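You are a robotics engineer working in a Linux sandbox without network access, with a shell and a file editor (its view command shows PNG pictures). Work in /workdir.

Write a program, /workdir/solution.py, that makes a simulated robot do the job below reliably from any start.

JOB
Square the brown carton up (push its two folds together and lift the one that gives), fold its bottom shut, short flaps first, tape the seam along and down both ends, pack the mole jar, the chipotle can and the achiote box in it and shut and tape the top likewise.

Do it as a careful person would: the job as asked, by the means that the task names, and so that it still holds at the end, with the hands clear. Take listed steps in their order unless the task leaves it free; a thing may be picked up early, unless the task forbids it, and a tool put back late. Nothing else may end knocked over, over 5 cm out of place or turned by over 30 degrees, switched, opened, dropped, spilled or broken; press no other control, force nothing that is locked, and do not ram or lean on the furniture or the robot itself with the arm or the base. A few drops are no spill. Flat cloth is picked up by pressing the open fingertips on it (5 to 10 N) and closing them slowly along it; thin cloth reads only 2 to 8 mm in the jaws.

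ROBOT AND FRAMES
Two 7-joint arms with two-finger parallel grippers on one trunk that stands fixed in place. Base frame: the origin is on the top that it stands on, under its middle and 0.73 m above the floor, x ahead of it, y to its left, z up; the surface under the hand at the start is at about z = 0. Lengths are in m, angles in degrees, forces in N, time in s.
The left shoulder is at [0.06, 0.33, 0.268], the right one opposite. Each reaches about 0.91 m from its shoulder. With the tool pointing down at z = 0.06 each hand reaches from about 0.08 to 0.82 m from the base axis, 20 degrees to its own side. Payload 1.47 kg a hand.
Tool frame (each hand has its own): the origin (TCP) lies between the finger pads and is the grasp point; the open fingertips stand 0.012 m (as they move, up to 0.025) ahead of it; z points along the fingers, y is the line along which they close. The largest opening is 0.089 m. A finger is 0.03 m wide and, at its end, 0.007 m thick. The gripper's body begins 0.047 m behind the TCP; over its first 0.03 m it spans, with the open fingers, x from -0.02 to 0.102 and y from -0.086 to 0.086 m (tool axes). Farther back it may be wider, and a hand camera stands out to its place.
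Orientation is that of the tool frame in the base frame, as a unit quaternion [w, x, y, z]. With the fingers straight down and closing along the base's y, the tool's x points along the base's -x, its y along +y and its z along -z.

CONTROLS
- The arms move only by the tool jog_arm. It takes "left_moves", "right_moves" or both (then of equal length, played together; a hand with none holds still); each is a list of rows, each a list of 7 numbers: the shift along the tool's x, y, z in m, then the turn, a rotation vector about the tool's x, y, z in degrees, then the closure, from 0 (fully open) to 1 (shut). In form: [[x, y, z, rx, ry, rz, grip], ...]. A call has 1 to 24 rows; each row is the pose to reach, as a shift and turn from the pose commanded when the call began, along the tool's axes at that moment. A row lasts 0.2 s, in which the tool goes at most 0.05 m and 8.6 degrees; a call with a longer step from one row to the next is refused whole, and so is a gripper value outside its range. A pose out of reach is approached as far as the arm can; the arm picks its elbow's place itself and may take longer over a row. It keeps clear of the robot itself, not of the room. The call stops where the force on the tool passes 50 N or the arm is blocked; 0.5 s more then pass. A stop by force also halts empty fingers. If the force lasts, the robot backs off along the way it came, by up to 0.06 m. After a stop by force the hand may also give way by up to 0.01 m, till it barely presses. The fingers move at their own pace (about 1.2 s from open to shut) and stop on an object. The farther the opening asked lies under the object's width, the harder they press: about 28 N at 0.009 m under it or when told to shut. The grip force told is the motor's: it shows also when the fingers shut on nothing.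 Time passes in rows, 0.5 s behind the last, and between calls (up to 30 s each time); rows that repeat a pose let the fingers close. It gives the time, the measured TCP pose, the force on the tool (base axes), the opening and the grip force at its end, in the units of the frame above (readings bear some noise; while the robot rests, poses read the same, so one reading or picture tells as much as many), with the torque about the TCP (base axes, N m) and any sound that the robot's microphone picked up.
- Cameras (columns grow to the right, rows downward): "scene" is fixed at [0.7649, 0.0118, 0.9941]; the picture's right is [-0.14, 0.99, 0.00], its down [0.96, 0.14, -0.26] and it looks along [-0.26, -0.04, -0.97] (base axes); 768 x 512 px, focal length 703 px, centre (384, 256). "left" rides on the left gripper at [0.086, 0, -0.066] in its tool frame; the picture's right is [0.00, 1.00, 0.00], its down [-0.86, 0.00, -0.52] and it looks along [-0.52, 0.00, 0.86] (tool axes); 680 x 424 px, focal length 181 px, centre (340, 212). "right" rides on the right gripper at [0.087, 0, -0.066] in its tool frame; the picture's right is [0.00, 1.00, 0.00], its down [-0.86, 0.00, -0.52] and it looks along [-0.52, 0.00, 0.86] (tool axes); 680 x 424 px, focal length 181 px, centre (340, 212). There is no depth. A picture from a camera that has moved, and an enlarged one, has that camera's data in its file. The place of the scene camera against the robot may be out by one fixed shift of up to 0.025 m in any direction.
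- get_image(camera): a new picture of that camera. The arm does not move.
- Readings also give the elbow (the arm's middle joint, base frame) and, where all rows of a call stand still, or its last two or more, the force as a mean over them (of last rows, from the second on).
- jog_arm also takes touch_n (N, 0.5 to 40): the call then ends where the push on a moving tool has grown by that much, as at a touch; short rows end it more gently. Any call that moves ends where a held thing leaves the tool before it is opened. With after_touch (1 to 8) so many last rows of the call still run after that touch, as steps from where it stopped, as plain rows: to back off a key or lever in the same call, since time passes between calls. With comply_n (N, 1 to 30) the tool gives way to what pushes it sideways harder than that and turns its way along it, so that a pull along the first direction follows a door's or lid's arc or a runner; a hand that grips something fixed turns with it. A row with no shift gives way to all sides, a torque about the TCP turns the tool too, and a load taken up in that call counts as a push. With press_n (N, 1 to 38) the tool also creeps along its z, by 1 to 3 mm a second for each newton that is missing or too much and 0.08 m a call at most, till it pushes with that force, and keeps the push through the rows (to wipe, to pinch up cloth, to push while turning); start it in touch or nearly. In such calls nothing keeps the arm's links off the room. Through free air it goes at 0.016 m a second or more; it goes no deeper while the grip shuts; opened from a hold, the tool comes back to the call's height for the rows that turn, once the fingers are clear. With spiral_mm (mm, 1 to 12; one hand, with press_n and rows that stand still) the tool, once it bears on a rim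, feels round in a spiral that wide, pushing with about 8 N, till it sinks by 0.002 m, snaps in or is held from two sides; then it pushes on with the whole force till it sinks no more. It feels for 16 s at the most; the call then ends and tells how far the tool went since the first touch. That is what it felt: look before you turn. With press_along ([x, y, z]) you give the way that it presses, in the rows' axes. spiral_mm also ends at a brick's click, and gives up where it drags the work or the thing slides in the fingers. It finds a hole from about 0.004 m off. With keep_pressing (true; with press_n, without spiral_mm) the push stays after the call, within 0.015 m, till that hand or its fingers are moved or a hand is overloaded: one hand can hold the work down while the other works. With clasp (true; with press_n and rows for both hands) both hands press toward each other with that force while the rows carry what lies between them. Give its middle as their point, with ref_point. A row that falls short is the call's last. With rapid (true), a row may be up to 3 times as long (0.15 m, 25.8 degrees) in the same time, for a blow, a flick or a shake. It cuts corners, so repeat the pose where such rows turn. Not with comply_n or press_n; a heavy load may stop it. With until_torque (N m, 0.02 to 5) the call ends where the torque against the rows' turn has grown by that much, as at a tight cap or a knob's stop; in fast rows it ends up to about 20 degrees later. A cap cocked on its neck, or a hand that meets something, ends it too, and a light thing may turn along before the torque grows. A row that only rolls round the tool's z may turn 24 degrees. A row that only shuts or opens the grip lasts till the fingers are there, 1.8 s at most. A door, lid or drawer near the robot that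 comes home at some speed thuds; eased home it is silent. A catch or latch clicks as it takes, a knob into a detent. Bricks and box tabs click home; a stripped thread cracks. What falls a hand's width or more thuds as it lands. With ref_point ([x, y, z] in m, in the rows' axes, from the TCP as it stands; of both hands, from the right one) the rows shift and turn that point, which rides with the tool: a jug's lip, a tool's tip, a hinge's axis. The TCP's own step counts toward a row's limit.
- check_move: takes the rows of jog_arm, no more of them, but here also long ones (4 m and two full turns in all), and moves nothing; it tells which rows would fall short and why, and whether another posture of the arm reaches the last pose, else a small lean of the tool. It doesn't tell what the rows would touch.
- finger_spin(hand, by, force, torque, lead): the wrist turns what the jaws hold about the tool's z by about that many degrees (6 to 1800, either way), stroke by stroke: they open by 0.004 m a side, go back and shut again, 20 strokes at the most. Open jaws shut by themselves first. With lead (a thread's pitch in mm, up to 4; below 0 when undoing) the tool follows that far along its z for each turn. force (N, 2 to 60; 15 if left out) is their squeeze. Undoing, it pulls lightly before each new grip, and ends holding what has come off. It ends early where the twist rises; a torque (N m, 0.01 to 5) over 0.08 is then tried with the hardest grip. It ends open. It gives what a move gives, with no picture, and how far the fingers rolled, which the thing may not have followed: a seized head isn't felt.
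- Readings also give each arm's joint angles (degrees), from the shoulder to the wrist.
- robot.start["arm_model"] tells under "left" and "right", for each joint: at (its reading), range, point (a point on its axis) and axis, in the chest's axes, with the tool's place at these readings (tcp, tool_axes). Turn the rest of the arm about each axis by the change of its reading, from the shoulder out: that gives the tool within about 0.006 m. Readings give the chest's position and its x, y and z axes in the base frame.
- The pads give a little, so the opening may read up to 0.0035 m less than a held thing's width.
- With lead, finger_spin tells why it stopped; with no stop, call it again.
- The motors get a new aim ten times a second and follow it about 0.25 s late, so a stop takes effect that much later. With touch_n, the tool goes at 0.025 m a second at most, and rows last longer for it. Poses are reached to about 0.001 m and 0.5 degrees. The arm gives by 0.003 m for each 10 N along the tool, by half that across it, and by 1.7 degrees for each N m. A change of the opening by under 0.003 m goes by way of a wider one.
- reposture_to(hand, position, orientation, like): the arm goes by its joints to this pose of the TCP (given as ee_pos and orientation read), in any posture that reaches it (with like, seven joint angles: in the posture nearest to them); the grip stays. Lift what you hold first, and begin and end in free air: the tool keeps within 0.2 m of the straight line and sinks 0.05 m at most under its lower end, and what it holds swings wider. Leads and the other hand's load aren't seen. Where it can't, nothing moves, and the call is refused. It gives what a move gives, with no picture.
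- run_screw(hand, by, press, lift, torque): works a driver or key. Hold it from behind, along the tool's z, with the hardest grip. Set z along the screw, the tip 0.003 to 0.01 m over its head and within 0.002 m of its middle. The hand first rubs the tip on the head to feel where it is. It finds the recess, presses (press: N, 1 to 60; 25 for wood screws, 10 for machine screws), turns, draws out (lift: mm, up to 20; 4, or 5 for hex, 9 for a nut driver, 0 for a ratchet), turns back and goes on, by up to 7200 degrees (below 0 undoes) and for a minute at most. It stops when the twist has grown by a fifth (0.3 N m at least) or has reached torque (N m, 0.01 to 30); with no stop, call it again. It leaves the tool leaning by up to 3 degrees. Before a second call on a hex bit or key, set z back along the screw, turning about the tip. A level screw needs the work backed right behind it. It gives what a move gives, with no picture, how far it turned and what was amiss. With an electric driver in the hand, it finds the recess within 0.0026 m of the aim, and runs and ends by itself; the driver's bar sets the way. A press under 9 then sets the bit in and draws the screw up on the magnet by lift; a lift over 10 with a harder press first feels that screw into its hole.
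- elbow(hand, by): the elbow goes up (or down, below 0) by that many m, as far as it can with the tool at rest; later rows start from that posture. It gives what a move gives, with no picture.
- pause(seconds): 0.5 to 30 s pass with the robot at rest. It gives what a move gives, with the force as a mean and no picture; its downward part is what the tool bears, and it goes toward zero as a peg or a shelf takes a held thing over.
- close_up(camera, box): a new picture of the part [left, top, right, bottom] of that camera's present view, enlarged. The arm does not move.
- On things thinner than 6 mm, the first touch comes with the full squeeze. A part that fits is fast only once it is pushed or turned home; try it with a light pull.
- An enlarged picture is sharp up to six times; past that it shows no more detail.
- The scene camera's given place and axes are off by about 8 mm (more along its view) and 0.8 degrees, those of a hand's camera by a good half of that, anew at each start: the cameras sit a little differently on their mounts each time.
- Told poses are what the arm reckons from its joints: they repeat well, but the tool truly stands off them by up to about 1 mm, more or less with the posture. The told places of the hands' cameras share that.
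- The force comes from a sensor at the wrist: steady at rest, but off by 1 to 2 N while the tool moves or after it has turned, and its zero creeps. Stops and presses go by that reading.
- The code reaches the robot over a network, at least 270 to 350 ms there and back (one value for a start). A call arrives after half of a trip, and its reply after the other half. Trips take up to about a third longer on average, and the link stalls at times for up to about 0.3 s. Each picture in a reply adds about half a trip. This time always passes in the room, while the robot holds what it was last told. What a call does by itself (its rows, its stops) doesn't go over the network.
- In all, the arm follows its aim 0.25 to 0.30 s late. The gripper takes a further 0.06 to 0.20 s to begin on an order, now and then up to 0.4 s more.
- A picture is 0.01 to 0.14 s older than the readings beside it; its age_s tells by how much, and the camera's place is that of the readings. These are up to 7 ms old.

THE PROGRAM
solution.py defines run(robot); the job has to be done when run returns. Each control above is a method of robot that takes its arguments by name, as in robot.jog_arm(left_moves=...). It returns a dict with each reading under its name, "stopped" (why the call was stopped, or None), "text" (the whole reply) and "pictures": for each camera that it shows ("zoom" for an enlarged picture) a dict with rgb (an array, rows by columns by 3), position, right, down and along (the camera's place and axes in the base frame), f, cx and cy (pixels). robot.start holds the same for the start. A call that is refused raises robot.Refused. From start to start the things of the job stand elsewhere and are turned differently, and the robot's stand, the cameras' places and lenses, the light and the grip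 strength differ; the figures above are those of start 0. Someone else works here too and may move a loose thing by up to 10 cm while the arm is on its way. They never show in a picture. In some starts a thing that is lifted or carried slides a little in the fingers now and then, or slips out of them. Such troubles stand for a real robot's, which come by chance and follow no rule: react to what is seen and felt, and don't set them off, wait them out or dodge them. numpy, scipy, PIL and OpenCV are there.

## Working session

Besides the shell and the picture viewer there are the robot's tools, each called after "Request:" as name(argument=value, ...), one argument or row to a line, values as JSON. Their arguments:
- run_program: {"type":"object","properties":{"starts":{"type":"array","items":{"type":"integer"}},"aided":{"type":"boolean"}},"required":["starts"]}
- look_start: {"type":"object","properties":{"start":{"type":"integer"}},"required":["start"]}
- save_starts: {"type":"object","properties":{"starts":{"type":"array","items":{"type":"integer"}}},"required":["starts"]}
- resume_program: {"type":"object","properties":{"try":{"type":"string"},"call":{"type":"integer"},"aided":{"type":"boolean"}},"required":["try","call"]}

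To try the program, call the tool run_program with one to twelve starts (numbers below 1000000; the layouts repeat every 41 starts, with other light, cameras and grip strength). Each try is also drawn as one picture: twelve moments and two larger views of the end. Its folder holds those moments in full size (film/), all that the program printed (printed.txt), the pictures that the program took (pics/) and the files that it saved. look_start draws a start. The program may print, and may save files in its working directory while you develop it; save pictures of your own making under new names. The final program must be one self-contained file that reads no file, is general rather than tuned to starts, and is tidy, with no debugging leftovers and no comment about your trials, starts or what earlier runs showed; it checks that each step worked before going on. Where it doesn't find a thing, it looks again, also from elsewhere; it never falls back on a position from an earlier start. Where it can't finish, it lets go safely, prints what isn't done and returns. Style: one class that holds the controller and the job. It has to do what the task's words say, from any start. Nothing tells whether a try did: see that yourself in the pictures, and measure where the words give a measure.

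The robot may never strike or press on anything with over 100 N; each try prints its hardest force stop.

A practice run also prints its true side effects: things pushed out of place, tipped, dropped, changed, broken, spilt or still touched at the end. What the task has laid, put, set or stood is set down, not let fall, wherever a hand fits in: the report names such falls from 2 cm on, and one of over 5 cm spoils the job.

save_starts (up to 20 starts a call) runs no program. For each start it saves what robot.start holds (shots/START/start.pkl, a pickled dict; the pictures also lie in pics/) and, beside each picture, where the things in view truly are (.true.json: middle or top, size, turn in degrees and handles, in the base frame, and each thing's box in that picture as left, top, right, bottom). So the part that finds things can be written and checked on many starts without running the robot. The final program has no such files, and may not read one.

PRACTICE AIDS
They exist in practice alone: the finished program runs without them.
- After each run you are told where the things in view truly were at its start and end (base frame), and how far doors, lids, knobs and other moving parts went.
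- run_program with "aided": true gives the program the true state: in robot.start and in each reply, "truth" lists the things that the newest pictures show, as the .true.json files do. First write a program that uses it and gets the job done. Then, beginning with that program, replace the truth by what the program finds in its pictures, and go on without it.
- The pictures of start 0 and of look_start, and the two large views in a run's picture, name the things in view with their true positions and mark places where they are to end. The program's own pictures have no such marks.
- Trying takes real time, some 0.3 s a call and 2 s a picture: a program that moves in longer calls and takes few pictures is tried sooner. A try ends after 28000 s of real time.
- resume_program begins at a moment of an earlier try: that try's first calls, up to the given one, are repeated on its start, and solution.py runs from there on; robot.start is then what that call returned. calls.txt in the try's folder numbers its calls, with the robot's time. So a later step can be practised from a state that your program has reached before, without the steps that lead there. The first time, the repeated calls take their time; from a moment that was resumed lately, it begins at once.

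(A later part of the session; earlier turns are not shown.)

View /tmp/m.png

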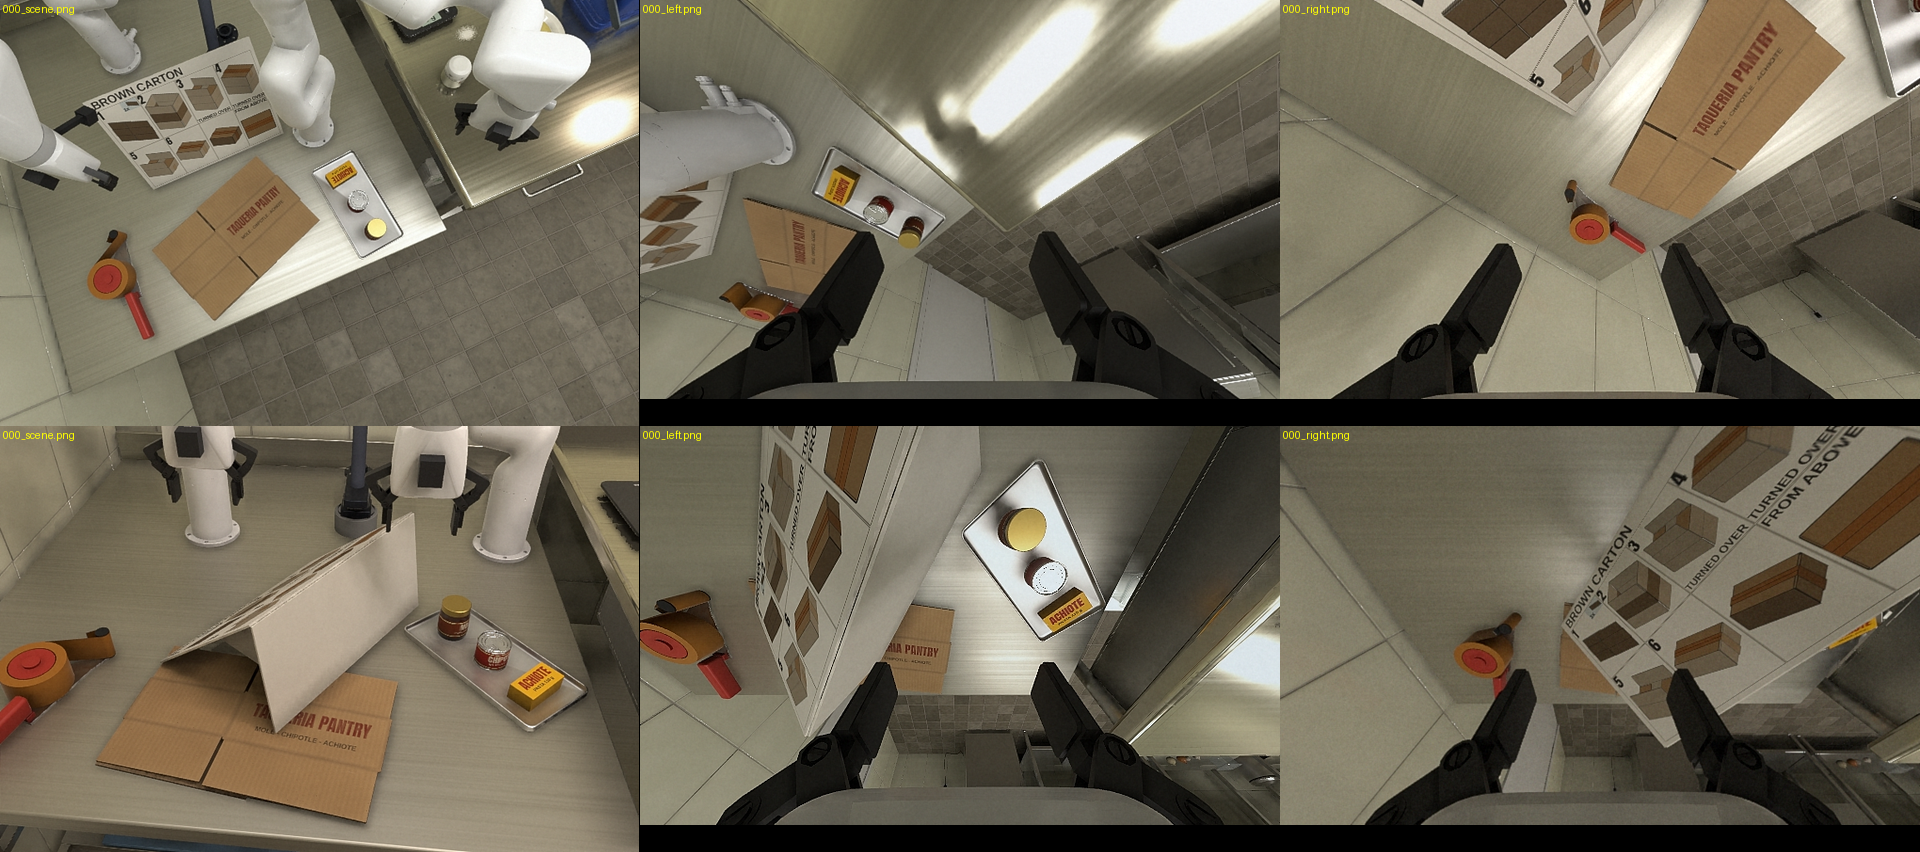

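```bash
cd /workdir; cat > /tmp/g17.py <<'E'
import sys; sys.path.insert(0,'/workdir/dev')
import dry
from dry import *
import mock
from scipy.spatial.transform import Rotation as Rot
G=Rot.from_euler('z',45,degrees=True).as_matrix()
old=pickle.load
def load_(f):
    S=old(f)
    if isinstance(S,dict) and 'arm_model' in S:
        for h,m in S['arm_model'].items():
            if h in('left','right'):
                for k in ('point','axis','tcp','tool_axes'): m[k]=(np.array(m[k])@G).tolist()
    return S
pickle.load=load_
t0=dry.true
def true_(ns,s):
    return {n:np.r_[(np.r_[p[:2],0]@G)[:2],p[2]-45] for n,p in t0(ns,s).items()}
dry.true=true_
print(true_(load(),17))
print(dry.one((17,99)))
E
time python3 /tmp/g17.py
```

```text
{'carton': array([  0.491,  -0.141, 111.   ]), 'leaflet': array([ 0.261, -0.107,  2.   ]), 'tape gun': array([   0.604,   -0.453, -175.   ]), 'tray': array([0.544, 0.216, 6.   ]), 'mole jar': array([  0.639,   0.226, -74.   ]), 'chipotle can': array([  0.544,   0.216, -92.   ]), 'achiote box': array([  0.449,   0.207, -80.   ])}
17: cpu 0
   [0] reach -9.0 right no posture; TROUBLE the right arm has no room to work ['survey', 'stand_back', 'reach']
real	0m0.601s
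user	0m0.413s
sys	0m0.060s
```

```bash
cd /workdir; python3 - <<'E'
import sys; sys.path.insert(0,'dev')
from ed import *
sub('d_find','''    def near_side(self):
        """How near to the robot a hand can stay, clear of the leaflet."""
        return max(0.5, self.pose["leaflet"][0] + 0.15) if "leaflet" in self.pose else 0.55
''','''    def near_side(self, hand):
        """How near to the robot a hand can stay, clear of the leaflet."""
        return max(self.arm[hand].points[0, 0] + 0.44, self.pose.get("leaflet", [0.4])[0] + 0.15)
''','vec(self.near_side(), ','vec(self.near_side(h), ')
sub('e_job','self.near_side() - ','self.near_side(stay) - ')
E
time python3 /tmp/g17.py
```

```text
{'carton': array([  0.491,  -0.141, 111.   ]), 'leaflet': array([ 0.261, -0.107,  2.   ]), 'tape gun': array([   0.604,   -0.453, -175.   ]), 'tray': array([0.544, 0.216, 6.   ]), 'mole jar': array([  0.639,   0.226, -74.   ]), 'chipotle can': array([  0.544,   0.216, -92.   ]), 'achiote box': array([  0.449,   0.207, -80.   ])}
17: cpu 0
   [0] reach -1.05 right room gap -0.048 ball 1 slack 47 haste 0 [ 5 36 52 79 -28 79 12]; TROUBLE the right arm has no room to work ['survey', 'stand_back', 'reach']
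real	0m0.889s
user	0m0.762s
sys	0m0.083s
```

```bash
cd /workdir; python3 - <<'E'
import pickle,numpy as np,cv2
# rectified top views (z=0) in the table's frame
out=[]
for s,turn in ((17,45),(38,0)):
    P=pickle.load(open(f'shots/{s}/start.pkl','rb'))['pictures']['scene']
    xs,ys=np.arange(-.5,1.0,.002),np.arange(-.85,.75,.002); X,Y=np.meshgrid(xs,ys,indexing='ij'); a=np.radians(turn)
    W=np.stack([X*np.cos(a)-Y*np.sin(a),X*np.sin(a)+Y*np.cos(a),0*X],-1)-P['position']
    z=W@P['along']; u=P['cx']+P['f']*(W@P['right'])/z; v=P['cy']+P['f']*(W@P['down'])/z
    im=cv2.remap(np.ascontiguousarray(P['rgb'][...,::-1]),np.float32(u),np.float32(v),cv2.INTER_LINEAR)
    for x in np.arange(-.5,1,.1): r=int(round((x+.5)/.002)); cv2.line(im,(0,r),(20,r),(0,255,255)); cv2.line(im,(390,r),(410,r),(0,255,255)); cv2.putText(im,'%.1f'%x,(22,r+4),0,.4,(0,255,255))
    for y in np.arange(-.8,.75,.1): c=int(round((y+.85)/.002)); cv2.line(im,(c,0),(c,20),(0,255,255)); cv2.putText(im,'%.1f'%y,(c-12,32),0,.35,(0,255,255))
    out.append(im)
cv2.imwrite('/tmp/m.png',np.hstack(out))
E
```

```text
(no output)
```

View /tmp/m.png

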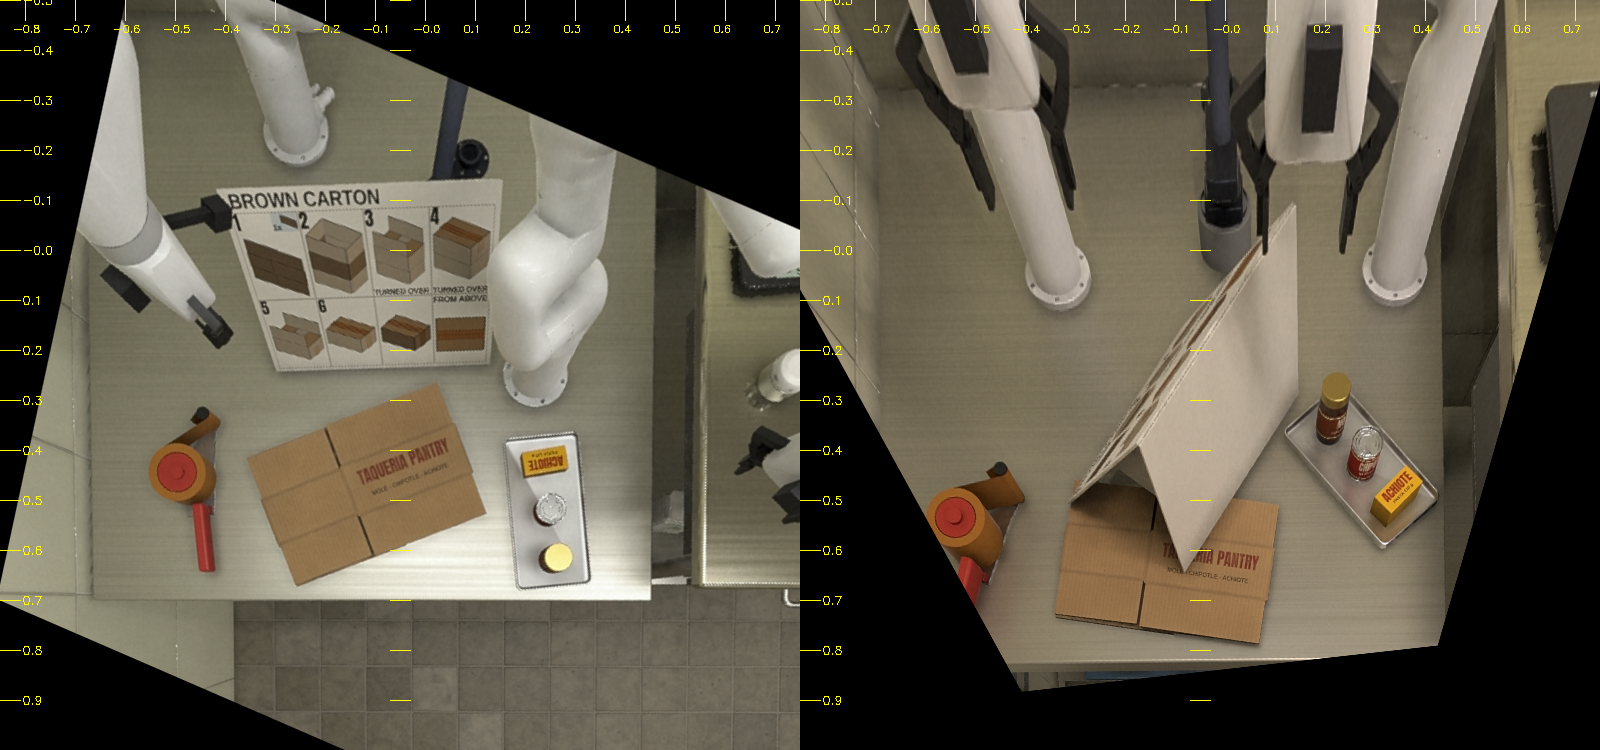

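```bash
cd /workdir; python3 - <<'E'
import sys; sys.path.insert(0,'dev')
from ed import *
sub('d_find','''        self.things["table"] = ''','''        back = min(-0.2, *(arm.points[0, 0] - 0.18 for arm in self.arm.values()))
        self.things["table"] = ''','block((-0.3, 0, 0.5), np.eye(3), (0.2, 3, 2))','block((back - 0.1, 0, 0.5), np.eye(3), (0.2, 3, 2))')
E
time python3 /tmp/g17.py
```

```text
{'carton': array([  0.491,  -0.141, 111.   ]), 'leaflet': array([ 0.261, -0.107,  2.   ]), 'tape gun': array([   0.604,   -0.453, -175.   ]), 'tray': array([0.544, 0.216, 6.   ]), 'mole jar': array([  0.639,   0.226, -74.   ]), 'chipotle can': array([  0.544,   0.216, -92.   ]), 'achiote box': array([  0.449,   0.207, -80.   ])}
17: cpu 21
   [1] reach 0.2 left leaflet gap 0.036 ball 1 slack 8 haste 10 [ 21 -47 -23 161 167 -43 -104]; reach -9.0 right no posture; TROUBLE the right arm has no room to work ['square', 'raise_walls', 'approach', 'reach']
real	0m21.837s
user	0m21.589s
sys	0m0.081s
```

```bash
cd /workdir; cp /tmp/g17.py dev/dry17.py; sed -i 's/^    return {n:np.r_\[(np.r_\[p\[:2\],0\]@G)\[:2\],p\[2\]-45\] for n,p in t0(ns,s).items()}/    o={n:np.r_[(np.r_[p[:2],0]@G)[:2],p[2]-45] for n,p in t0(ns,s).items()}; o["carton"]=np.array(eval(sys.argv[1])); return o/' dev/dry17.py; (python3 dev/dry17.py '.45,-.14,85' | tail -n +2 > /tmp/a.txt &  python3 dev/dry17.py '.47,-.16,80' | tail -n +2 > /tmp/b.txt; wait); cat /tmp/a.txt /tmp/b.txt
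```

```text
17: cpu 30
   [1] astray left [ 0 -0 -0] [ -51.303 6.695 44.81 133.353 -153.099 -36.106 175 ] ; astray left [ 0.011 -0.002 -0 ] [ -50.755 -9.569 16.069 138.254 -150.235 -56.784 164.073]
   [2] reach -0.91 right leaflet gap -0.041 ball 16 slack 41 haste 24 [18 50 18 71 37 83 92]; TROUBLE the right arm has no room to work ['tip_over', 'carry', 'approach', 'reach']
17: cpu 41
   [1] reach 0.39 left leaflet gap 0.087 ball 4 slack 13 haste 10 [-57 -26 34 168 56 45 -35]
   [2] reach 0.21 right leaflet gap 0.015 ball 14 slack 36 haste 18 [ -3 58 57 66 -15 81 106] (0.45 -0.18 106)
   [6] reach -9.0 right no posture; TROUBLE the right arm has no room to work ['tape_half', 'bring_gun', 'take_gun', 'take', 'approach', 'reach']
```

```bash
cd /workdir; sed -i 's/^GUN_TILTS = (0, -6, -12) /GUN_TILTS = (0, -6, -12, -20, -28) /' src/b_sight.py; (python3 dev/dry17.py '.46,-.17,75' | tail -n +2 > /tmp/a.txt &  python3 dev/dry17.py '.47,-.16,80' | tail -n +2 > /tmp/b.txt; wait); cat /tmp/a.txt /tmp/b.txt
```

```text
17: cpu 48
   [1] place 0.36 [ 0.446 -0.18 75 ]
   [2] reach 0.34 left leaflet gap 0.043 ball 4 slack 12 haste 15 [-58 -58 42 169 71 71 55]; reach 0.39 right leaflet gap 0.025 ball 14 slack 34 haste 18 [ -6 51 37 135 -32 -61 73] (0.47 -0.09 106)
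   [6] no glide right; reach 0.15 right leaflet gap 0.012 ball 12 slack 16 haste 6 [ 38 52 -2 94 -20 -79 22]; no glide right
   [7] reach -0.08 right leaflet gap 0.001 ball 16 slack 20 haste 32 [104 35 -47 102 155 -20 -5]; right leaflet gap -0.001 ball 16 slack 22 haste 5 [103 35 -47 102 153 -20 -4]; TROUBLE the right arm would hit something ['turn_round', 'set_for', 'swivel', 'carry', 'move', 'guard'] (0.47 -0.16 135)
17: cpu 56
   [1] reach 0.39 left leaflet gap 0.087 ball 4 slack 13 haste 10 [-57 -26 34 168 56 45 -35]
   [2] reach 0.21 right leaflet gap 0.015 ball 14 slack 36 haste 18 [ -3 58 57 66 -15 81 106] (0.45 -0.18 106)
   [6] no glide right; reach 0.06 right leaflet gap 0.018 ball 16 slack 4 haste 5 [ 33 1 17 125 171 57 -164]
   [7] reach -0.05 right leaflet gap 0.002 ball 16 slack 22 haste 22 [36 53 2 52 48 69 14]; reach -9.0 right no posture; TROUBLE the right arm has no room to work ['turn_round', 'set_for', 'swivel', 'carry', 'approach', 'reach'] (0.50 -0.16 135)
```

```bash
cd /workdir; sed -i 's/^GUN_TILTS = (0, -6, -12, -20, -28) /GUN_TILTS = (0, -6, -12) /; s/(115, 106, 123, 97)/(97, 106, 115, 123)/' src/b_sight.py; python3 - <<'E'
import sys; sys.path.insert(0,'dev')
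from ed import *
sub('e_job','''        self.move(steps[:1])
        self.call("pause", seconds=0.5)
        rest, self.sounds''','''        rest, self.sounds''',
'(wall - 0.011, low)','(wall - 0.005, low)',
'''        self.go("right", self.roller_at(wall - 0.006, -0.008), self.roller_at(wall, 0.026), self.roller_at(wall + 0.028, 0.024), step=0.008)
''','''        hop = (-0.006, -0.008), (0, 0.026), (0.024, 0.025), (0.028, 0.017)
        self.go("right", *(self.roller_at(wall + on, height) for on, height in hop), step=0.012)
''',
'self.move(steps[-2:] + steps[:1], step=0.02)','self.move(steps[-2:] + steps[:1], step=0.03)')
sub('c_motion','step=0.025, turn=6)','step=0.03)')
E
(python3 dev/dry.py all > /tmp/dryall.txt 2>&1 &) ; ./go.sh 0 99; python3 -c "
import random; print(random.SystemRandom().sample(range(1000,1000000),6))" | tee /tmp/r.txt; python3 -c "print([s%41 for s in eval(open('/tmp/r.txt').read())])"
```

```text
[916386, 737560, 240996, 852189, 604283, 479539]
[36, 11, 39, 4, 25, 3]
```

Request:
run_program(
  starts=[916386,737560,240996,852189,604283,479539],
)

```text
start 916386: the program ran to its end; ended at 1272 s after 639 calls; force stops 0; side effects: none; picture: runs/064_start916386/film.png
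truly, at the start (base frame, m): brown carton middle [0.584, -0.157, 0.002], turned 78.0 degrees; mole jar middle [0.601, 0.331, 0.038], turned -77.0 degrees; brown carton inside top [0.627, -0.167, 0.089], turned 78.0 degrees; chipotle can middle [0.506, 0.326, 0.027], turned -95.0 degrees; achiote box middle [0.412, 0.322, 0.019], turned -83.0 degrees; red tape gun middle [0.586, -0.429, 0.029], turned -175.0 degrees; brown carton left bottom flap middle [0.664, -0.211, 0.009], turned to 0.0 degrees (shut 90.0, open 0.0); brown carton front bottom flap middle [0.675, -0.177, 0.002], turned to 0.0 degrees (shut 90.0, open 0.0); brown carton left wall middle [0.576, -0.192, 0.009], turned to 2.0 degrees (shut 90.0, open 0.0); carton leaflet middle [0.322, 0.012, 0.133], turned 89.0 degrees; brown carton back top flap middle [0.528, 0.029, 0.012], turned to 0.0 degrees (shut 90.0, open 0.0); brown carton left top flap middle [0.488, -0.172, 0.009], turned to 0.0 degrees (shut 90.0, open 0.0); aluminum tray middle [0.506, 0.326, 0.007], turned -87.0 degrees; brown carton front top flap middle [0.492, -0.137, 0.002], turned to 0.0 degrees (shut 90.0, open 0.0); brown carton back wall middle [0.619, 0.009, 0.012], turned to 178.0 degrees (shut 90.0, open 0.0); brown carton back bottom flap middle [0.711, -0.011, 0.012], turned to 0.0 degrees (shut 90.0, open 0.0)
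truly, at the end (base frame, m): brown carton middle [0.54, -0.082, 0.052], turned 125.0 degrees; brown carton right top flap middle [0.566, 0.035, 0.098], turned to 91.2 degrees (shut 90.0, open 0.0); brown carton back top flap middle [0.644, -0.003, 0.103], turned to 90.1 degrees (shut 90.0, open 0.0); brown carton right wall middle [0.54, 0.07, 0.052], turned to 88.0 degrees (shut 90.0, open 0.0); brown carton front top flap middle [0.575, -0.057, 0.103], turned to 90.2 degrees (shut 90.0, open 0.0); red tape gun middle [0.587, -0.432, 0.029], turned -173.0 degrees; brown carton back wall middle [0.679, 0.022, 0.052], turned to 92.0 degrees (shut 90.0, open 0.0); brown carton left top flap middle [0.654, -0.095, 0.099], turned to 90.4 degrees (shut 90.0, open 0.0); brown carton left wall middle [0.679, -0.13, 0.052], turned to 88.0 degrees (shut 90.0, open 0.0); aluminum tray middle [0.506, 0.326, 0.007], turned -87.0 degrees; carton leaflet middle [0.322, 0.012, 0.133], turned 89.0 degrees
truly, parts that move: brown carton left bottom flap turns from 90 (shut) to 0 (open) degrees: 0 at the start, 0 to 151 on the way, 89.7 at the end; brown carton front bottom flap turns from 90 (shut) to 0 (open) degrees: 0 at the start, 0 to 90.2 on the way, 90 at the end; brown carton left wall turns from 90 (shut) to 0 (open) degrees: 2 at the start, 2 to 135.1 on the way, 88 at the end; brown carton back top flap turns from 90 (shut) to 0 (open) degrees: 0 at the start, -0.8 to 90.3 on the way, 90.1 at the end; brown carton left top flap turns from 90 (shut) to 0 (open) degrees: 0 at the start, 0 to 149 on the way, 90.4 at the end; brown carton front top flap turns from 90 (shut) to 0 (open) degrees: 0 at the start, -0.3 to 90.2 on the way, 90.2 at the end; brown carton back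 wall turns from 90 (shut) to 0 (open) degrees: 178 at the start, 45 to 178 on the way, 92 at the end; brown carton back bottom flap turns from 90 (shut) to 0 (open) degrees: 0 at the start, 0 to 90.3 on the way, 90 at the end
last step 20

start 737560: the program ran to its end; ended at 1278 s after 686 calls; force stops 0; side effects: none; picture: runs/064_start737560/film.png
truly, at the start (base frame, m): mole jar middle [0.726, 0.155, 0.038], turned -163.0 degrees; brown carton inside top [0.647, -0.206, 0.089], turned 78.0 degrees; chipotle can middle [0.714, 0.249, 0.027], turned 179.0 degrees; achiote box middle [0.703, 0.344, 0.019], turned -169.0 degrees; dial middle [0.46, 0.56, 0.218], turned to 0.0 degrees (shut 0.0, open 355.0); kitchen timer middle [0.46, 0.56, 0.187], turned 80.0 degrees; white plate middle [0.435, 0.8, 0.18], turned 90.0 degrees; carton leaflet middle [0.298, -0.157, 0.133], turned 71.0 degrees; kitchen scale middle [0.2, 0.57, 0.179], turned 94.0 degrees; left drawer middle [0.631, 0.745, 0.024], slid to 0.0 (shut 0.0, open 0.38); brown carton left top flap middle [0.508, -0.213, 0.009], turned to 0.0 degrees (shut 90.0, open 0.0); brown carton front top flap middle [0.511, -0.178, 0.002], turned to 0.0 degrees (shut 90.0, open 0.0); brown carton back top flap middle [0.546, -0.011, 0.012], turned to 0.0 degrees (shut 90.0, open 0.0); brown carton left wall middle [0.596, -0.231, 0.009], turned to 2.0 degrees (shut 90.0, open 0.0); brown carton right top flap middle [0.557, 0.022, 0.005], turned to -0.0 degrees (shut 90.0, open 0.0); brown carton back wall middle [0.638, -0.031, 0.012], turned to 178.0 degrees (shut 90.0, open 0.0)
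truly, at the end (base frame, m): brown carton middle [0.528, -0.121, 0.052], turned 116.0 degrees; brown carton right top flap middle [0.572, -0.009, 0.099], turned to 90.2 degrees (shut 90.0, open 0.0); brown carton left top flap middle [0.637, -0.153, 0.099], turned to 90.3 degrees (shut 90.0, open 0.0); brown carton right wall middle [0.552, 0.029, 0.052], turned to 87.9 degrees (shut 90.0, open 0.0); brown carton front top flap middle [0.567, -0.103, 0.103], turned to 90.2 degrees (shut 90.0, open 0.0); brown carton left wall middle [0.657, -0.191, 0.052], turned to 87.9 degrees (shut 90.0, open 0.0); brown carton back top flap middle [0.643, -0.06, 0.103], turned to 90.0 degrees (shut 90.0, open 0.0); red tape gun middle [0.634, -0.453, 0.029], turned -172.0 degrees; brown carton back wall middle [0.682, -0.041, 0.052], turned to 92.1 degrees (shut 90.0, open 0.0); carton leaflet middle [0.298, -0.157, 0.133], turned 71.0 degrees; aluminum tray middle [0.714, 0.249, 0.007], turned -173.0 degrees; dial middle [0.46, 0.56, 0.218], turned to 0.0 degrees (shut 0.0, open 355.0); kitchen timer middle [0.46, 0.56, 0.187], turned 80.0 degrees
truly, parts that move: dial turns from 0 (shut) to 355 (open) degrees: 0 at the start, 0 to 0 on the way, 0 at the end; left drawer slides from 0 (shut) to 380 (open) mm: 0 at the start, 0 to 0 on the way, 0 at the end; brown carton left top flap turns from 90 (shut) to 0 (open) degrees: 0 at the start, 0 to 148.4 on the way, 90.3 at the end; brown carton front top flap turns from 90 (shut) to 0 (open) degrees: 0 at the start, 0 to 90.2 on the way, 90.2 at the end; brown carton back top flap turns from 90 (shut) to 0 (open) degrees: 0 at the start, -1.5 to 90.3 on the way, 90 at the end; brown carton left wall turns from 90 (shut) to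 0 (open) degrees: 2 at the start, 2 to 135 on the way, 87.9 at the end; brown carton right top flap turns from 90 (shut) to 0 (open) degrees: -0 at the start, -0 to 148.4 on the way, 90.2 at the end; brown carton back wall turns from 90 (shut) to 0 (open) degrees: 178 at the start, 45 to 178 on the way, 92.1 at the end
[0] call 10: the chipotle can is not to be seen ()
last step 20

start 240996: the program ran to its end; ended at 1274 s after 702 calls; force stops 0; side effects: tape gun on the floor; picture: runs/064_start240996/film.png
truly, at the start (base frame, m): mole jar middle [0.687, 0.279, 0.038], turned -56.0 degrees; brown carton inside top [0.7, -0.128, 0.089], turned 118.0 degrees; chipotle can middle [0.6, 0.241, 0.027], turned -74.0 degrees; achiote box middle [0.512, 0.203, 0.019], turned -62.0 degrees; carton leaflet middle [0.258, -0.118, 0.133], turned 99.0 degrees; brown carton back top flap middle [0.498, -0.044, 0.012], turned to 0.0 degrees (shut 90.0, open 0.0); brown carton front top flap middle [0.579, -0.193, 0.002], turned to 0.0 degrees (shut 90.0, open 0.0); brown carton left top flap middle [0.599, -0.222, 0.009], turned to 0.0 degrees (shut 90.0, open 0.0); brown carton back wall middle [0.581, 0.001, 0.012], turned to 178.0 degrees (shut 90.0, open 0.0); dial middle [0.46, 0.56, 0.218], turned to 0.0 degrees (shut 0.0, open 355.0); aluminum tray middle [0.6, 0.241, 0.007], turned -66.0 degrees; kitchen timer middle [0.46, 0.56, 0.187], turned 80.0 degrees; brown carton left wall middle [0.678, -0.18, 0.009], turned to 2.0 degrees (shut 90.0, open 0.0); kitchen scale middle [0.2, 0.57, 0.179], turned 94.0 degrees
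truly, at the end (base frame, m): brown carton middle [0.492, -0.129, 0.052], turned 123.0 degrees; dial middle [0.46, 0.56, 0.218], turned to 0.0 degrees (shut 0.0, open 355.0); kitchen timer middle [0.46, 0.56, 0.187], turned 80.0 degrees; aluminum tray middle [0.6, 0.241, 0.007], turned -66.0 degrees; brown carton right top flap middle [0.521, -0.013, 0.099], turned to 89.9 degrees (shut 90.0, open 0.0); brown carton right wall middle [0.496, 0.023, 0.052], turned to 87.8 degrees (shut 90.0, open 0.0); brown carton left top flap middle [0.605, -0.146, 0.099], turned to 90.9 degrees (shut 90.0, open 0.0); brown carton front top flap middle [0.528, -0.106, 0.103], turned to 90.2 degrees (shut 90.0, open 0.0); brown carton left wall middle [0.63, -0.181, 0.052], turned to 87.8 degrees (shut 90.0, open 0.0); brown carton back top flap middle [0.598, -0.053, 0.103], turned to 90.1 degrees (shut 90.0, open 0.0); brown carton back wall middle [0.634, -0.029, 0.052], turned to 92.2 degrees (shut 90.0, open 0.0)
truly, parts that move: brown carton back top flap turns from 90 (shut) to 0 (open) degrees: 0 at the start, -1.6 to 90.3 on the way, 90.1 at the end; brown carton front top flap turns from 90 (shut) to 0 (open) degrees: 0 at the start, -0.3 to 90.2 on the way, 90.2 at the end; brown carton left top flap turns from 90 (shut) to 0 (open) degrees: 0 at the start, 0 to 149.6 on the way, 90.9 at the end; brown carton back wall turns from 90 (shut) to 0 (open) degrees: 178 at the start, 45 to 178 on the way, 92.2 at the end; dial turns from 0 (shut) to 355 (open) degrees: 0 at the start, 0 to 0 on the way, 0 at the end; brown carton left wall turns from 90 (shut) to 0 (open) degrees: 2 at the start, 2 to 135.1 on the way, 87.8 at the end; brown carton left bottom flap turns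 from 90 (shut) to 0 (open) degrees: 0 at the start, 0 to 149.6 on the way, 89.7 at the end; brown carton front bottom flap turns from 90 (shut) to 0 (open) degrees: 0 at the start, 0 to 90.2 on the way, 90 at the end
[19] call 654: the tape gun has slipped from the fingers (lay_strip>move>check_held)
[19] call 681: the right arm has no room to work (take_gun>right_the_gun>slide>approach>reach)
[19] call 687: the right arm has no room to work (take_gun>right_the_gun>slide>approach>reach)
[19] call 693: the right arm has no room to work (take_gun>right_the_gun>slide>approach>reach)
[19] call 699: the right arm has no room to work (take_gun>right_the_gun>slide>approach>reach)
last step 19

start 852189: the program ran to its end; ended at 1245 s after 672 calls; force stops 0; side effects: none; picture: runs/064_start852189/film.png
truly, at the start (base frame, m): mole jar middle [0.583, 0.303, 0.038], turned -56.0 degrees; brown carton inside top [0.569, -0.19, 0.089], turned 65.0 degrees; chipotle can middle [0.496, 0.265, 0.027], turned -74.0 degrees; achiote box middle [0.409, 0.227, 0.019], turned -62.0 degrees; carton leaflet middle [0.254, -0.122, 0.133], turned 91.0 degrees; brown carton left top flap middle [0.432, -0.165, 0.009], turned to 0.0 degrees (shut 90.0, open 0.0); brown carton left wall middle [0.514, -0.203, 0.009], turned to 2.0 degrees (shut 90.0, open 0.0); brown carton front top flap middle [0.443, -0.131, 0.002], turned to 0.0 degrees (shut 90.0, open 0.0); brown carton left bottom flap middle [0.595, -0.241, 0.009], turned to 0.0 degrees (shut 90.0, open 0.0); brown carton front bottom flap middle [0.613, -0.21, 0.002], turned to 0.0 degrees (shut 90.0, open 0.0); aluminum tray middle [0.496, 0.265, 0.007], turned -66.0 degrees; red tape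 gun middle [0.551, -0.452, 0.029], turned -165.0 degrees; brown carton back top flap middle [0.515, 0.023, 0.012], turned to 0.0 degrees (shut 90.0, open 0.0); brown carton back wall middle [0.6, -0.017, 0.012], turned to 178.0 degrees (shut 90.0, open 0.0); dial middle [0.41, 0.56, 0.218], turned to 0.0 degrees (shut 0.0, open 355.0); kitchen timer middle [0.41, 0.56, 0.187], turned 80.0 degrees
truly, at the end (base frame, m): brown carton middle [0.501, -0.05, 0.052], turned 125.0 degrees; brown carton right top flap middle [0.528, 0.067, 0.098], turned to 91.6 degrees (shut 90.0, open 0.0); brown carton back top flap middle [0.605, 0.029, 0.103], turned to 90.1 degrees (shut 90.0, open 0.0); brown carton right wall middle [0.502, 0.102, 0.052], turned to 87.9 degrees (shut 90.0, open 0.0); brown carton front top flap middle [0.537, -0.025, 0.103], turned to 90.3 degrees (shut 90.0, open 0.0); brown carton back wall middle [0.641, 0.054, 0.052], turned to 92.1 degrees (shut 90.0, open 0.0); red tape gun middle [0.557, -0.459, 0.029], turned -165.0 degrees; brown carton left top flap middle [0.615, -0.064, 0.099], turned to 90.0 degrees (shut 90.0, open 0.0); aluminum tray middle [0.496, 0.265, 0.007], turned -66.0 degrees; brown carton left wall middle [0.64, -0.098, 0.052], turned to 87.9 degrees (shut 90.0, open 0.0); carton leaflet middle [0.254, -0.122, 0.133], turned 91.0 degrees; dial middle [0.41, 0.56, 0.218], turned to 0.0 degrees (shut 0.0, open 355.0); kitchen timer middle [0.41, 0.56, 0.187], turned 80.0 degrees
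truly, parts that move: brown carton left top flap turns from 90 (shut) to 0 (open) degrees: 0 at the start, 0 to 148.3 on the way, 90 at the end; brown carton left wall turns from 90 (shut) to 0 (open) degrees: 2 at the start, 2 to 135.1 on the way, 87.9 at the end; brown carton front top flap turns from 90 (shut) to 0 (open) degrees: 0 at the start, -0.3 to 90.3 on the way, 90.3 at the end; brown carton left bottom flap turns from 90 (shut) to 0 (open) degrees: 0 at the start, 0 to 150.8 on the way, 89.7 at the end; brown carton front bottom flap turns from 90 (shut) to 0 (open) degrees: 0 at the start, 0 to 90.3 on the way, 90 at the end; brown carton back top flap turns from 90 (shut) to 0 (open) degrees: 0 at the start, -1 to 90.3 on the way, 90.1 at the end; brown carton back wall turns from 90 (shut) to 0 (open) degrees: 178 at the start, 45 to 178 on the way, 92.1 at the end; dial turns from 0 (shut) to 355 (open) degrees: 0 at the start, 0 to 0 on the way, 0 at the end
last step 20

start 604283: the program ran to its end; ended at 1173 s after 659 calls; force stops 0; side effects: none; picture: runs/064_start604283/film.png
truly, at the start (base frame, m): mole jar middle [0.502, 0.299, 0.038], turned -97.0 degrees; brown carton inside top [0.638, -0.136, 0.089], turned 122.0 degrees; chipotle can middle [0.411, 0.327, 0.027], turned -115.0 degrees; achiote box middle [0.32, 0.355, 0.019], turned -103.0 degrees; brown carton back top flap middle [0.43, -0.064, 0.012], turned to 0.0 degrees (shut 90.0, open 0.0); brown carton front top flap middle [0.52, -0.209, 0.002], turned to 0.0 degrees (shut 90.0, open 0.0); brown carton left top flap middle [0.542, -0.236, 0.009], turned to 0.0 degrees (shut 90.0, open 0.0); brown carton right top flap middle [0.415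, -0.033, 0.005], turned to -0.0 degrees (shut 90.0, open 0.0); carton leaflet middle [0.215, -0.04, 0.133], turned 100.0 degrees; brown carton back wall middle [0.51, -0.015, 0.012], turned to 178.0 degrees (shut 90.0, open 0.0); brown carton left wall middle [0.618, -0.189, 0.009], turned to 2.0 degrees (shut 90.0, open 0.0); brown carton right wall middle [0.491, 0.015, 0.005], turned to 2.0 degrees (shut 90.0, open 0.0); red tape gun middle [0.551, -0.44, 0.029], turned 166.0 degrees; brown carton back bottom flap middle [0.59, 0.035, 0.012], turned to 0.0 degrees (shut 90.0, open 0.0); aluminum tray middle [0.411, 0.327, 0.007], turned -107.0 degrees; brown carton front bottom flap middle [0.679, -0.11, 0.002], turned to 0.0 degrees (shut 90.0, open 0.0)
truly, at the end (base frame, m): brown carton middle [0.484, -0.052, 0.052], turned 124.0 degrees; brown carton right top flap middle [0.511, 0.065, 0.098], turned to 91.4 degrees (shut 90.0, open 0.0); brown carton back top flap middle [0.588, 0.026, 0.103], turned to 90.1 degrees (shut 90.0, open 0.0); brown carton right wall middle [0.486, 0.1, 0.052], turned to 88.0 degrees (shut 90.0, open 0.0); brown carton front top flap middle [0.519, -0.028, 0.103], turned to 90.2 degrees (shut 90.0, open 0.0); brown carton back wall middle [0.624, 0.05, 0.052], turned to 92.0 degrees (shut 90.0, open 0.0); red tape gun middle [0.549, -0.439, 0.029], turned 169.0 degrees; brown carton left top flap middle [0.597, -0.067, 0.099], turned to 90.2 degrees (shut 90.0, open 0.0); brown carton left wall middle [0.622, -0.102, 0.052], turned to 88.0 degrees (shut 90.0, open 0.0); aluminum tray middle [0.411, 0.327, 0.007], turned -107.0 degrees; carton leaflet middle [0.215, -0.04, 0.133], turned 100.0 degrees
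truly, parts that move: brown carton back top flap turns from 90 (shut) to 0 (open) degrees: 0 at the start, -1.8 to 90.3 on the way, 90.1 at the end; brown carton front top flap turns from 90 (shut) to 0 (open) degrees: 0 at the start, 0 to 90.3 on the way, 90.2 at the end; brown carton left top flap turns from 90 (shut) to 0 (open) degrees: 0 at the start, 0 to 148.3 on the way, 90.2 at the end; brown carton right top flap turns from 90 (shut) to 0 (open) degrees: -0 at the start, -0 to 150.3 on the way, 91.4 at the end; brown carton back wall turns from 90 (shut) to 0 (open) degrees: 178 at the start, 45 to 178 on the way, 92 at the end; brown carton left wall turns from 90 (shut) to 0 (open) degrees: 2 at the start, 2 to 135.1 on the way, 88 at the end; brown carton right wall turns from 90 (shut) to 0 (open) degrees: 2 at the start, 2 to 135.1 on the way, 88 at the end; brown carton back bottom flap turns from 90 (shut) to 0 (open) degrees: 0 at the start, 0 to 90.3 on the way, 90 at the end
last step 20

start 479539: the program ran to its end; ended at 1150 s after 636 calls; force stops 0; side effects: none; picture: runs/064_start479539/film.png
truly, at the start (base frame, m): mole jar middle [0.374, 0.324, 0.038], turned 89.0 degrees; brown carton inside top [0.536, -0.086, 0.089], turned 85.0 degrees; chipotle can middle [0.467, 0.306, 0.027], turned 71.0 degrees; achiote box middle [0.56, 0.287, 0.019], turned 83.0 degrees; aluminum tray middle [0.467, 0.306, 0.007], turned 79.0 degrees; carton leaflet middle [0.197, -0.045, 0.133], turned 83.0 degrees; brown carton left top flap middle [0.398, -0.11, 0.009], turned to 0.0 degrees (shut 90.0, open 0.0); brown carton back top flap middle [0.412, 0.095, 0.012], turned to 0.0 degrees (shut 90.0, open 0.0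); brown carton front top flap middle [0.398, -0.075, 0.002], turned to 0.0 degrees (shut 90.0, open 0.0); dial middle [0.36, 0.61, 0.218], turned to 0.0 degrees (shut 0.0, open 355.0); brown carton left wall middle [0.488, -0.118, 0.009], turned to 2.0 degrees (shut 90.0, open 0.0); kitchen timer middle [0.36, 0.61, 0.187], turned 80.0 degrees; brown carton back wall middle [0.506, 0.087, 0.012], turned to 178.0 degrees (shut 90.0, open 0.0); brown carton left bottom flap middle [0.578, -0.125, 0.009], turned to 0.0 degrees (shut 90.0, open 0.0); red tape gun middle [0.487, -0.376, 0.029], turned 176.0 degrees; brown carton front bottom flap middle [0.585, -0.091, 0.002], turned to 0.0 degrees (shut 90.0, open 0.0)
truly, at the end (base frame, m): brown carton middle [0.464, -0.024, 0.052], turned 125.0 degrees; brown carton right top flap middle [0.49, 0.093, 0.099], turned to 90.6 degrees (shut 90.0, open 0.0); brown carton back top flap middle [0.569, 0.055, 0.103], turned to 90.1 degrees (shut 90.0, open 0.0); brown carton front top flap middle [0.5, 0.001, 0.103], turned to 90.2 degrees (shut 90.0, open 0.0); brown carton right wall middle [0.465, 0.128, 0.052], turned to 88.3 degrees (shut 90.0, open 0.0); brown carton back wall middle [0.604, 0.079, 0.052], turned to 91.7 degrees (shut 90.0, open 0.0); red tape gun middle [0.491, -0.378, 0.029], turned 179.0 degrees; brown carton left top flap middle [0.578, -0.038, 0.099], turned to 90.4 degrees (shut 90.0, open 0.0); aluminum tray middle [0.467, 0.306, 0.007], turned 79.0 degrees; brown carton left wall middle [0.604, -0.072, 0.052], turned to 88.3 degrees (shut 90.0, open 0.0); carton leaflet middle [0.197, -0.045, 0.133], turned 83.0 degrees
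truly, parts that move: brown carton left top flap turns from 90 (shut) to 0 (open) degrees: 0 at the start, 0 to 149.4 on the way, 90.4 at the end; brown carton back top flap turns from 90 (shut) to 0 (open) degrees: 0 at the start, -1.4 to 90.3 on the way, 90.1 at the end; brown carton front top flap turns from 90 (shut) to 0 (open) degrees: 0 at the start, -0.6 to 90.2 on the way, 90.2 at the end; dial turns from 0 (shut) to 355 (open) degrees: 0 at the start, 0 to 0 on the way, 0 at the end; brown carton left wall turns from 90 (shut) to 0 (open) degrees: 2 at the start, 2 to 135.1 on the way, 88.3 at the end; brown carton back wall turns from 90 (shut) to 0 (open) degrees: 178 at the start, 45 to 178 on the way, 91.7 at the end; brown carton left bottom flap turns from 90 (shut) to 0 (open) degrees: 0 at the start, 0 to 148.7 on the way, 89.7 at the end; brown carton front bottom flap turns from 90 (shut) to 0 (open) degrees: 0 at the start, 0 to 90.2 on the way, 90 at the end
last step 20
```

```bash
cd /workdir; python3 dev/gunlog.py 064_start240996 630 657 | cut -c1-100; sed -n 634,656p runs/064_start240996/calls.txt | tr '\n' ';'; sed -n '/== 19/,$p' runs/064_start240996/out.txt | head -24; grep -o '^[0-9]*:\|([^)]*)\|TROUBLE.*' /tmp/dryall.txt | tr '\n' ' ' | sed 's/ \([0-9]*:\)/\n\1/g'
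```

```text
630 jog ['r'] [0.6819, -0.4594, 0.1269] [-0.3, -0.1, -0.4] 0.0577 None None 0
633 jog ['r'] [0.6776, -0.4594, 0.1266] [-0.1, -0.4, -0.8] 0.0577 None None 0
634 jog ['r'] [0.6773, -0.4587, 0.0375] [0.1, 0.3, 0.2] 0.0577 None None 0
635 jog ['r'] [0.6774, -0.4588, 0.037] [0.9, 0.0, -0.2] 0.0218 None None 0
637 jog ['r'] [0.6775, -0.4591, 0.1175] [-0.1, 0.5, -4.6] 0.0218 None None 0
638 jog ['r'] [0.691, -0.2789, 0.2395] [1.5, -0.7, -4.9] 0.0218 None None 0
640 jog ['r'] [0.6703, -0.2495, 0.2394] [1.6, -0.2, -5.1] 0.0218 None None 0
641 jog ['r'] [0.6667, -0.2445, 0.2399] [3.1, -3.1, -4.9] 0.0218 None None 0
642 jog ['r'] [0.6645, -0.2425, 0.24] [4.7, -3.6, -5.2] 0.0218 None None 1
643 jog ['r'] [0.6644, -0.2414, 0.2404] [4.2, -5.0, -4.6] 0.0218 None None 0
644 jog ['r'] [0.6638, -0.2408, 0.2592] [4.9, -5.1, -5.0] 0.0218 None None 1
645 jog ['r'] [0.664, -0.2409, 0.2788] [5.0, -4.9, -5.1] 0.0218 None None 1
646 jog ['r'] [0.6516, -0.2215, 0.307] [1.8, -0.5, -5.0] 0.0218 None None 0
647 jog ['r'] [0.6514, -0.2215, 0.3026] [1.8, -0.1, -4.9] 0.0218 None None 0
648 jog ['r'] [0.6523, -0.2218, 0.3012] [1.9, -1.0, 2.3] 0.0218 None None 1
649 jog ['r'] [0.6304, -0.1893, 0.3012] [2.1, -1.5, 3.0] 0.0218 None None 1
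650 jog ['l'] [0.6304, -0.1889, 0.301] [2.0, -1.2, 2.8] 0.0218 None None 0
651 jog ['r'] [0.6012, -0.1473, 0.301] [2.4, -1.4, 2.5] 0.0218 None None 2
652 jog ['r'] [0.5729, -0.1066, 0.301] [1.6, -1.1, 2.9] 0.0218 None None 1
653 jog ['r'] [0.6907, -0.2781, 0.2394] [1.6, -0.2, -0.6] 0.0 None None 0
654 pau [] [0.6907, -0.2781, 0.2396] [1.7, -0.2, -0.6] 0.0 None None 0
655 rep [] [0.6907, -0.278, 0.2395] [1.9, -0.2, -0.6] 0.0 None None 0
656 rep [] [0.5919, -0.2794, 0.2644] [1.0, -0.4, -0.3] 0.0 None None 0
634 1153.7 s jog_arm;635 1155.5 s jog_arm;636 1155.8 s get_image;637 1158.3 s jog_arm;638 1162.0 s jog_arm;639 1162.3 s get_image;640 1164.0 s jog_arm;641 1165.4 s jog_arm;642 1166.6 s jog_arm;643 1167.7 s jog_arm;644 1169.5 s jog_arm;645 1171.3 s jog_arm;646 1174.0 s jog_arm;647 1175.2 s jog_arm;648 1176.4 s jog_arm;649 1179.1 s jog_arm;650 1181.1 s jog_arm;651 1184.4 s jog_arm;652 1187.6 s jog_arm;653 1191.8 s jog_arm;654 1194.6 s pause;655 1197.3 s reposture_to;656 1199.6 s reposture_to;== 19 tape the second half of the top seam call 616 t=1126
 see carton 0.565 -0.080 -236 q0.90 
 see gun 0.722 -0.464 175 q0.77 
handle -0.9
roll [ 3.4 -4.4 -0.1] 2
roll [ 3.5 -4.2 -0.2] 3
wall 0.0008679696050496351
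roll [ 0.6 -0.8  7.9] 5
roll [ 0.9 -0.7  7.4] 7
roll [ 0.1 -0.4  7.8] 8
halt in row 14 (right hand): the held thing left the tool; the commanded pose is now the measured
Trying to tape the second half of the top seam: the tape gun has slipped from the fingers.
TROUBLE 654 lay_strip>move>check_held
 see gun 0.755 -0.613 271 q-0.22 
 see gun 0.760 -0.625 123 q0.47 
 see gun 0.755 -0.606 103 q0.55 
 see gun 0.754 -0.607 -89 q-0.24 
 see gun 0.747 -0.597 112 q0.53 
 see gun 0.753 -0.607 103 q0.67 
 see gun 1.224 -0.716 -39 q0.00 
 see gun 1.053 -0.416 74 q0.14 
 see gun 1.212 -0.436 126 q0.00 
 see gun 1.154 -0.276 251 q-0.39 
 see gun 1.158 -0.278 248 q0.24 
0: (0.51 -0.10 95) (0.49 -0.13 123) (0.52 -0.13 123) (0.52 -0.13 123)
1: (0.54 0.00 97) (0.54 0.00 97) (0.52 0.00 123) (0.52 0.00 123)
2: (0.54 -0.01 95) (0.54 -0.01 95) (0.58 -0.00 106) (0.53 -0.03 123)
3: (0.53 -0.00 95) (0.53 -0.00 95) (0.55 -0.00 115) (0.52 0.03 115)
4: (0.52 -0.03 115) (0.52 -0.03 115) (0.56 0.00 123) (0.56 0.00 123)
5: (0.53 -0.03 97) (0.53 -0.03 97) (0.53 0.02 123) (0.53 0.02 123)
6: (0.54 -0.03 115) (0.54 -0.03 115) (0.54 -0.00 115) (0.54 -0.00 115)
7: (0.56 0.00 115) (0.56 0.00 115) (0.60 0.00 123) (0.60 0.00 123)
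8: (0.54 0.02 115) (0.54 0.02 115) (0.60 -0.01 115) (0.60 -0.01 115)
9: (0.49 -0.06 115) (0.49 -0.06 115) (0.56 -0.06 115) (0.56 -0.06 115)
10: (0.56 -0.06 106) (0.56 -0.06 106) (0.55 -0.06 123) (0.55 -0.06 123)
11: (0.58 -0.11 106) (0.58 -0.11 106) (0.62 -0.03 115) (0.62 -0.03 115)
12: (0.58 -0.03 97) (0.58 -0.03 97) (0.58 -0.06 115) (0.58 -0.06 115)
13: (0.52 -0.06 106) (0.53 -0.06 115) (0.54 -0.03 123) (0.54 -0.03 123)
14: (0.54 0.00 97) (0.54 0.00 97) (0.56 0.00 115) (0.56 0.00 115)
15: (0.54 -0.09 106) (0.54 -0.09 106) (0.57 -0.09 106) (0.56 -0.09 123)
16: (0.55 0.00 95) (0.55 0.00 95) (0.52 -0.08 123) (0.56 -0.02 123)
17: TROUBLE the right arm has no room to work ['square', 'raise_walls', 'approach', 'reach']
18: (0.54 -0.00 95) (0.54 -0.00 95) (0.53 -0.00 123) (0.53 -0.00 123)
19: (0.45 -0.12 123) (0.45 -0.12 123) (0.54 0.03 97) (0.54 0.03 97)
20: (0.52 0.02 95) (0.52 0.02 95) (0.55 -0.00 97) (0.54 0.02 115)
21: (0.57 -0.01 95) (0.57 -0.01 95) (0.58 -0.00 115) (0.58 -0.00 115)
22: (0.54 0.00 97) (0.54 0.00 97) (0.56 0.00 115) (0.53 -0.03 123)
23: (0.62 -0.01 115) (0.62 -0.01 115) (0.62 -0.01 115) (0.62 -0.01 115)
24: (0.51 -0.09 115) (0.51 -0.09 115) (0.50 -0.12 123) (0.50 -0.12 123)
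25: (0.54 0.00 106) (0.54 0.00 106) (0.55 0.00 123) (0.55 0.00 123)
26: (0.54 -0.03 95) (0.54 -0.03 115) (0.59 -0.00 115) (0.54 -0.03 115)
27: (0.54 0.00 95) (0.54 0.00 95) (0.56 0.03 115) (0.56 0.03 115)
28: (0.55 -0.00 106) (0.55 -0.00 106) (0.56 0.03 115) (0.56 0.03 115)
29: (0.56 -0.03 106) (0.56 -0.03 106) (0.59 0.01 123) (0.59 0.01 123)
30: (0.62 -0.15 115) (0.63 -0.12 123) (0.65 -0.00 115) (0.65 -0.00 115)
31: (0.54 -0.07 95) (0.56 -0.07 97) (0.59 -0.01 115) (0.59 -0.01 115)
32: (0.53 -0.01 115) (0.53 -0.01 115) (0.54 0.02 123) (0.54 0.02 123)
33: (0.54 -0.03 123) (0.54 -0.03 123) (0.54 -0.03 123) (0.57 0.00 115)
34: (0.54 -0.01 123) (0.54 -0.01 123) (0.56 -0.01 123) (0.56 -0.01 123)
35: (0.47 -0.06 123) (0.47 -0.06 123) (0.51 -0.06 123) (0.51 -0.06 123)
36: (0.58 -0.00 123) (0.58 -0.00 123) (0.60 0.03 123) (0.60 0.03 123)
37: (0.54 0.00 97) (0.54 0.00 97) (0.54 0.03 97) (0.54 0.03 97)
38: TROUBLE the right arm has no room to work ['square', 'make_room', 'slide', 'approach', 'reach']
39: (0.49 -0.11 115) (0.50 -0.11 123) (0.55 0.00 106) (0.55 0.03 106)
40: (0.54 0.00 95) (0.54 0.00 95) (0.50 0.03 123) (0.50 -0.06 123) 
```

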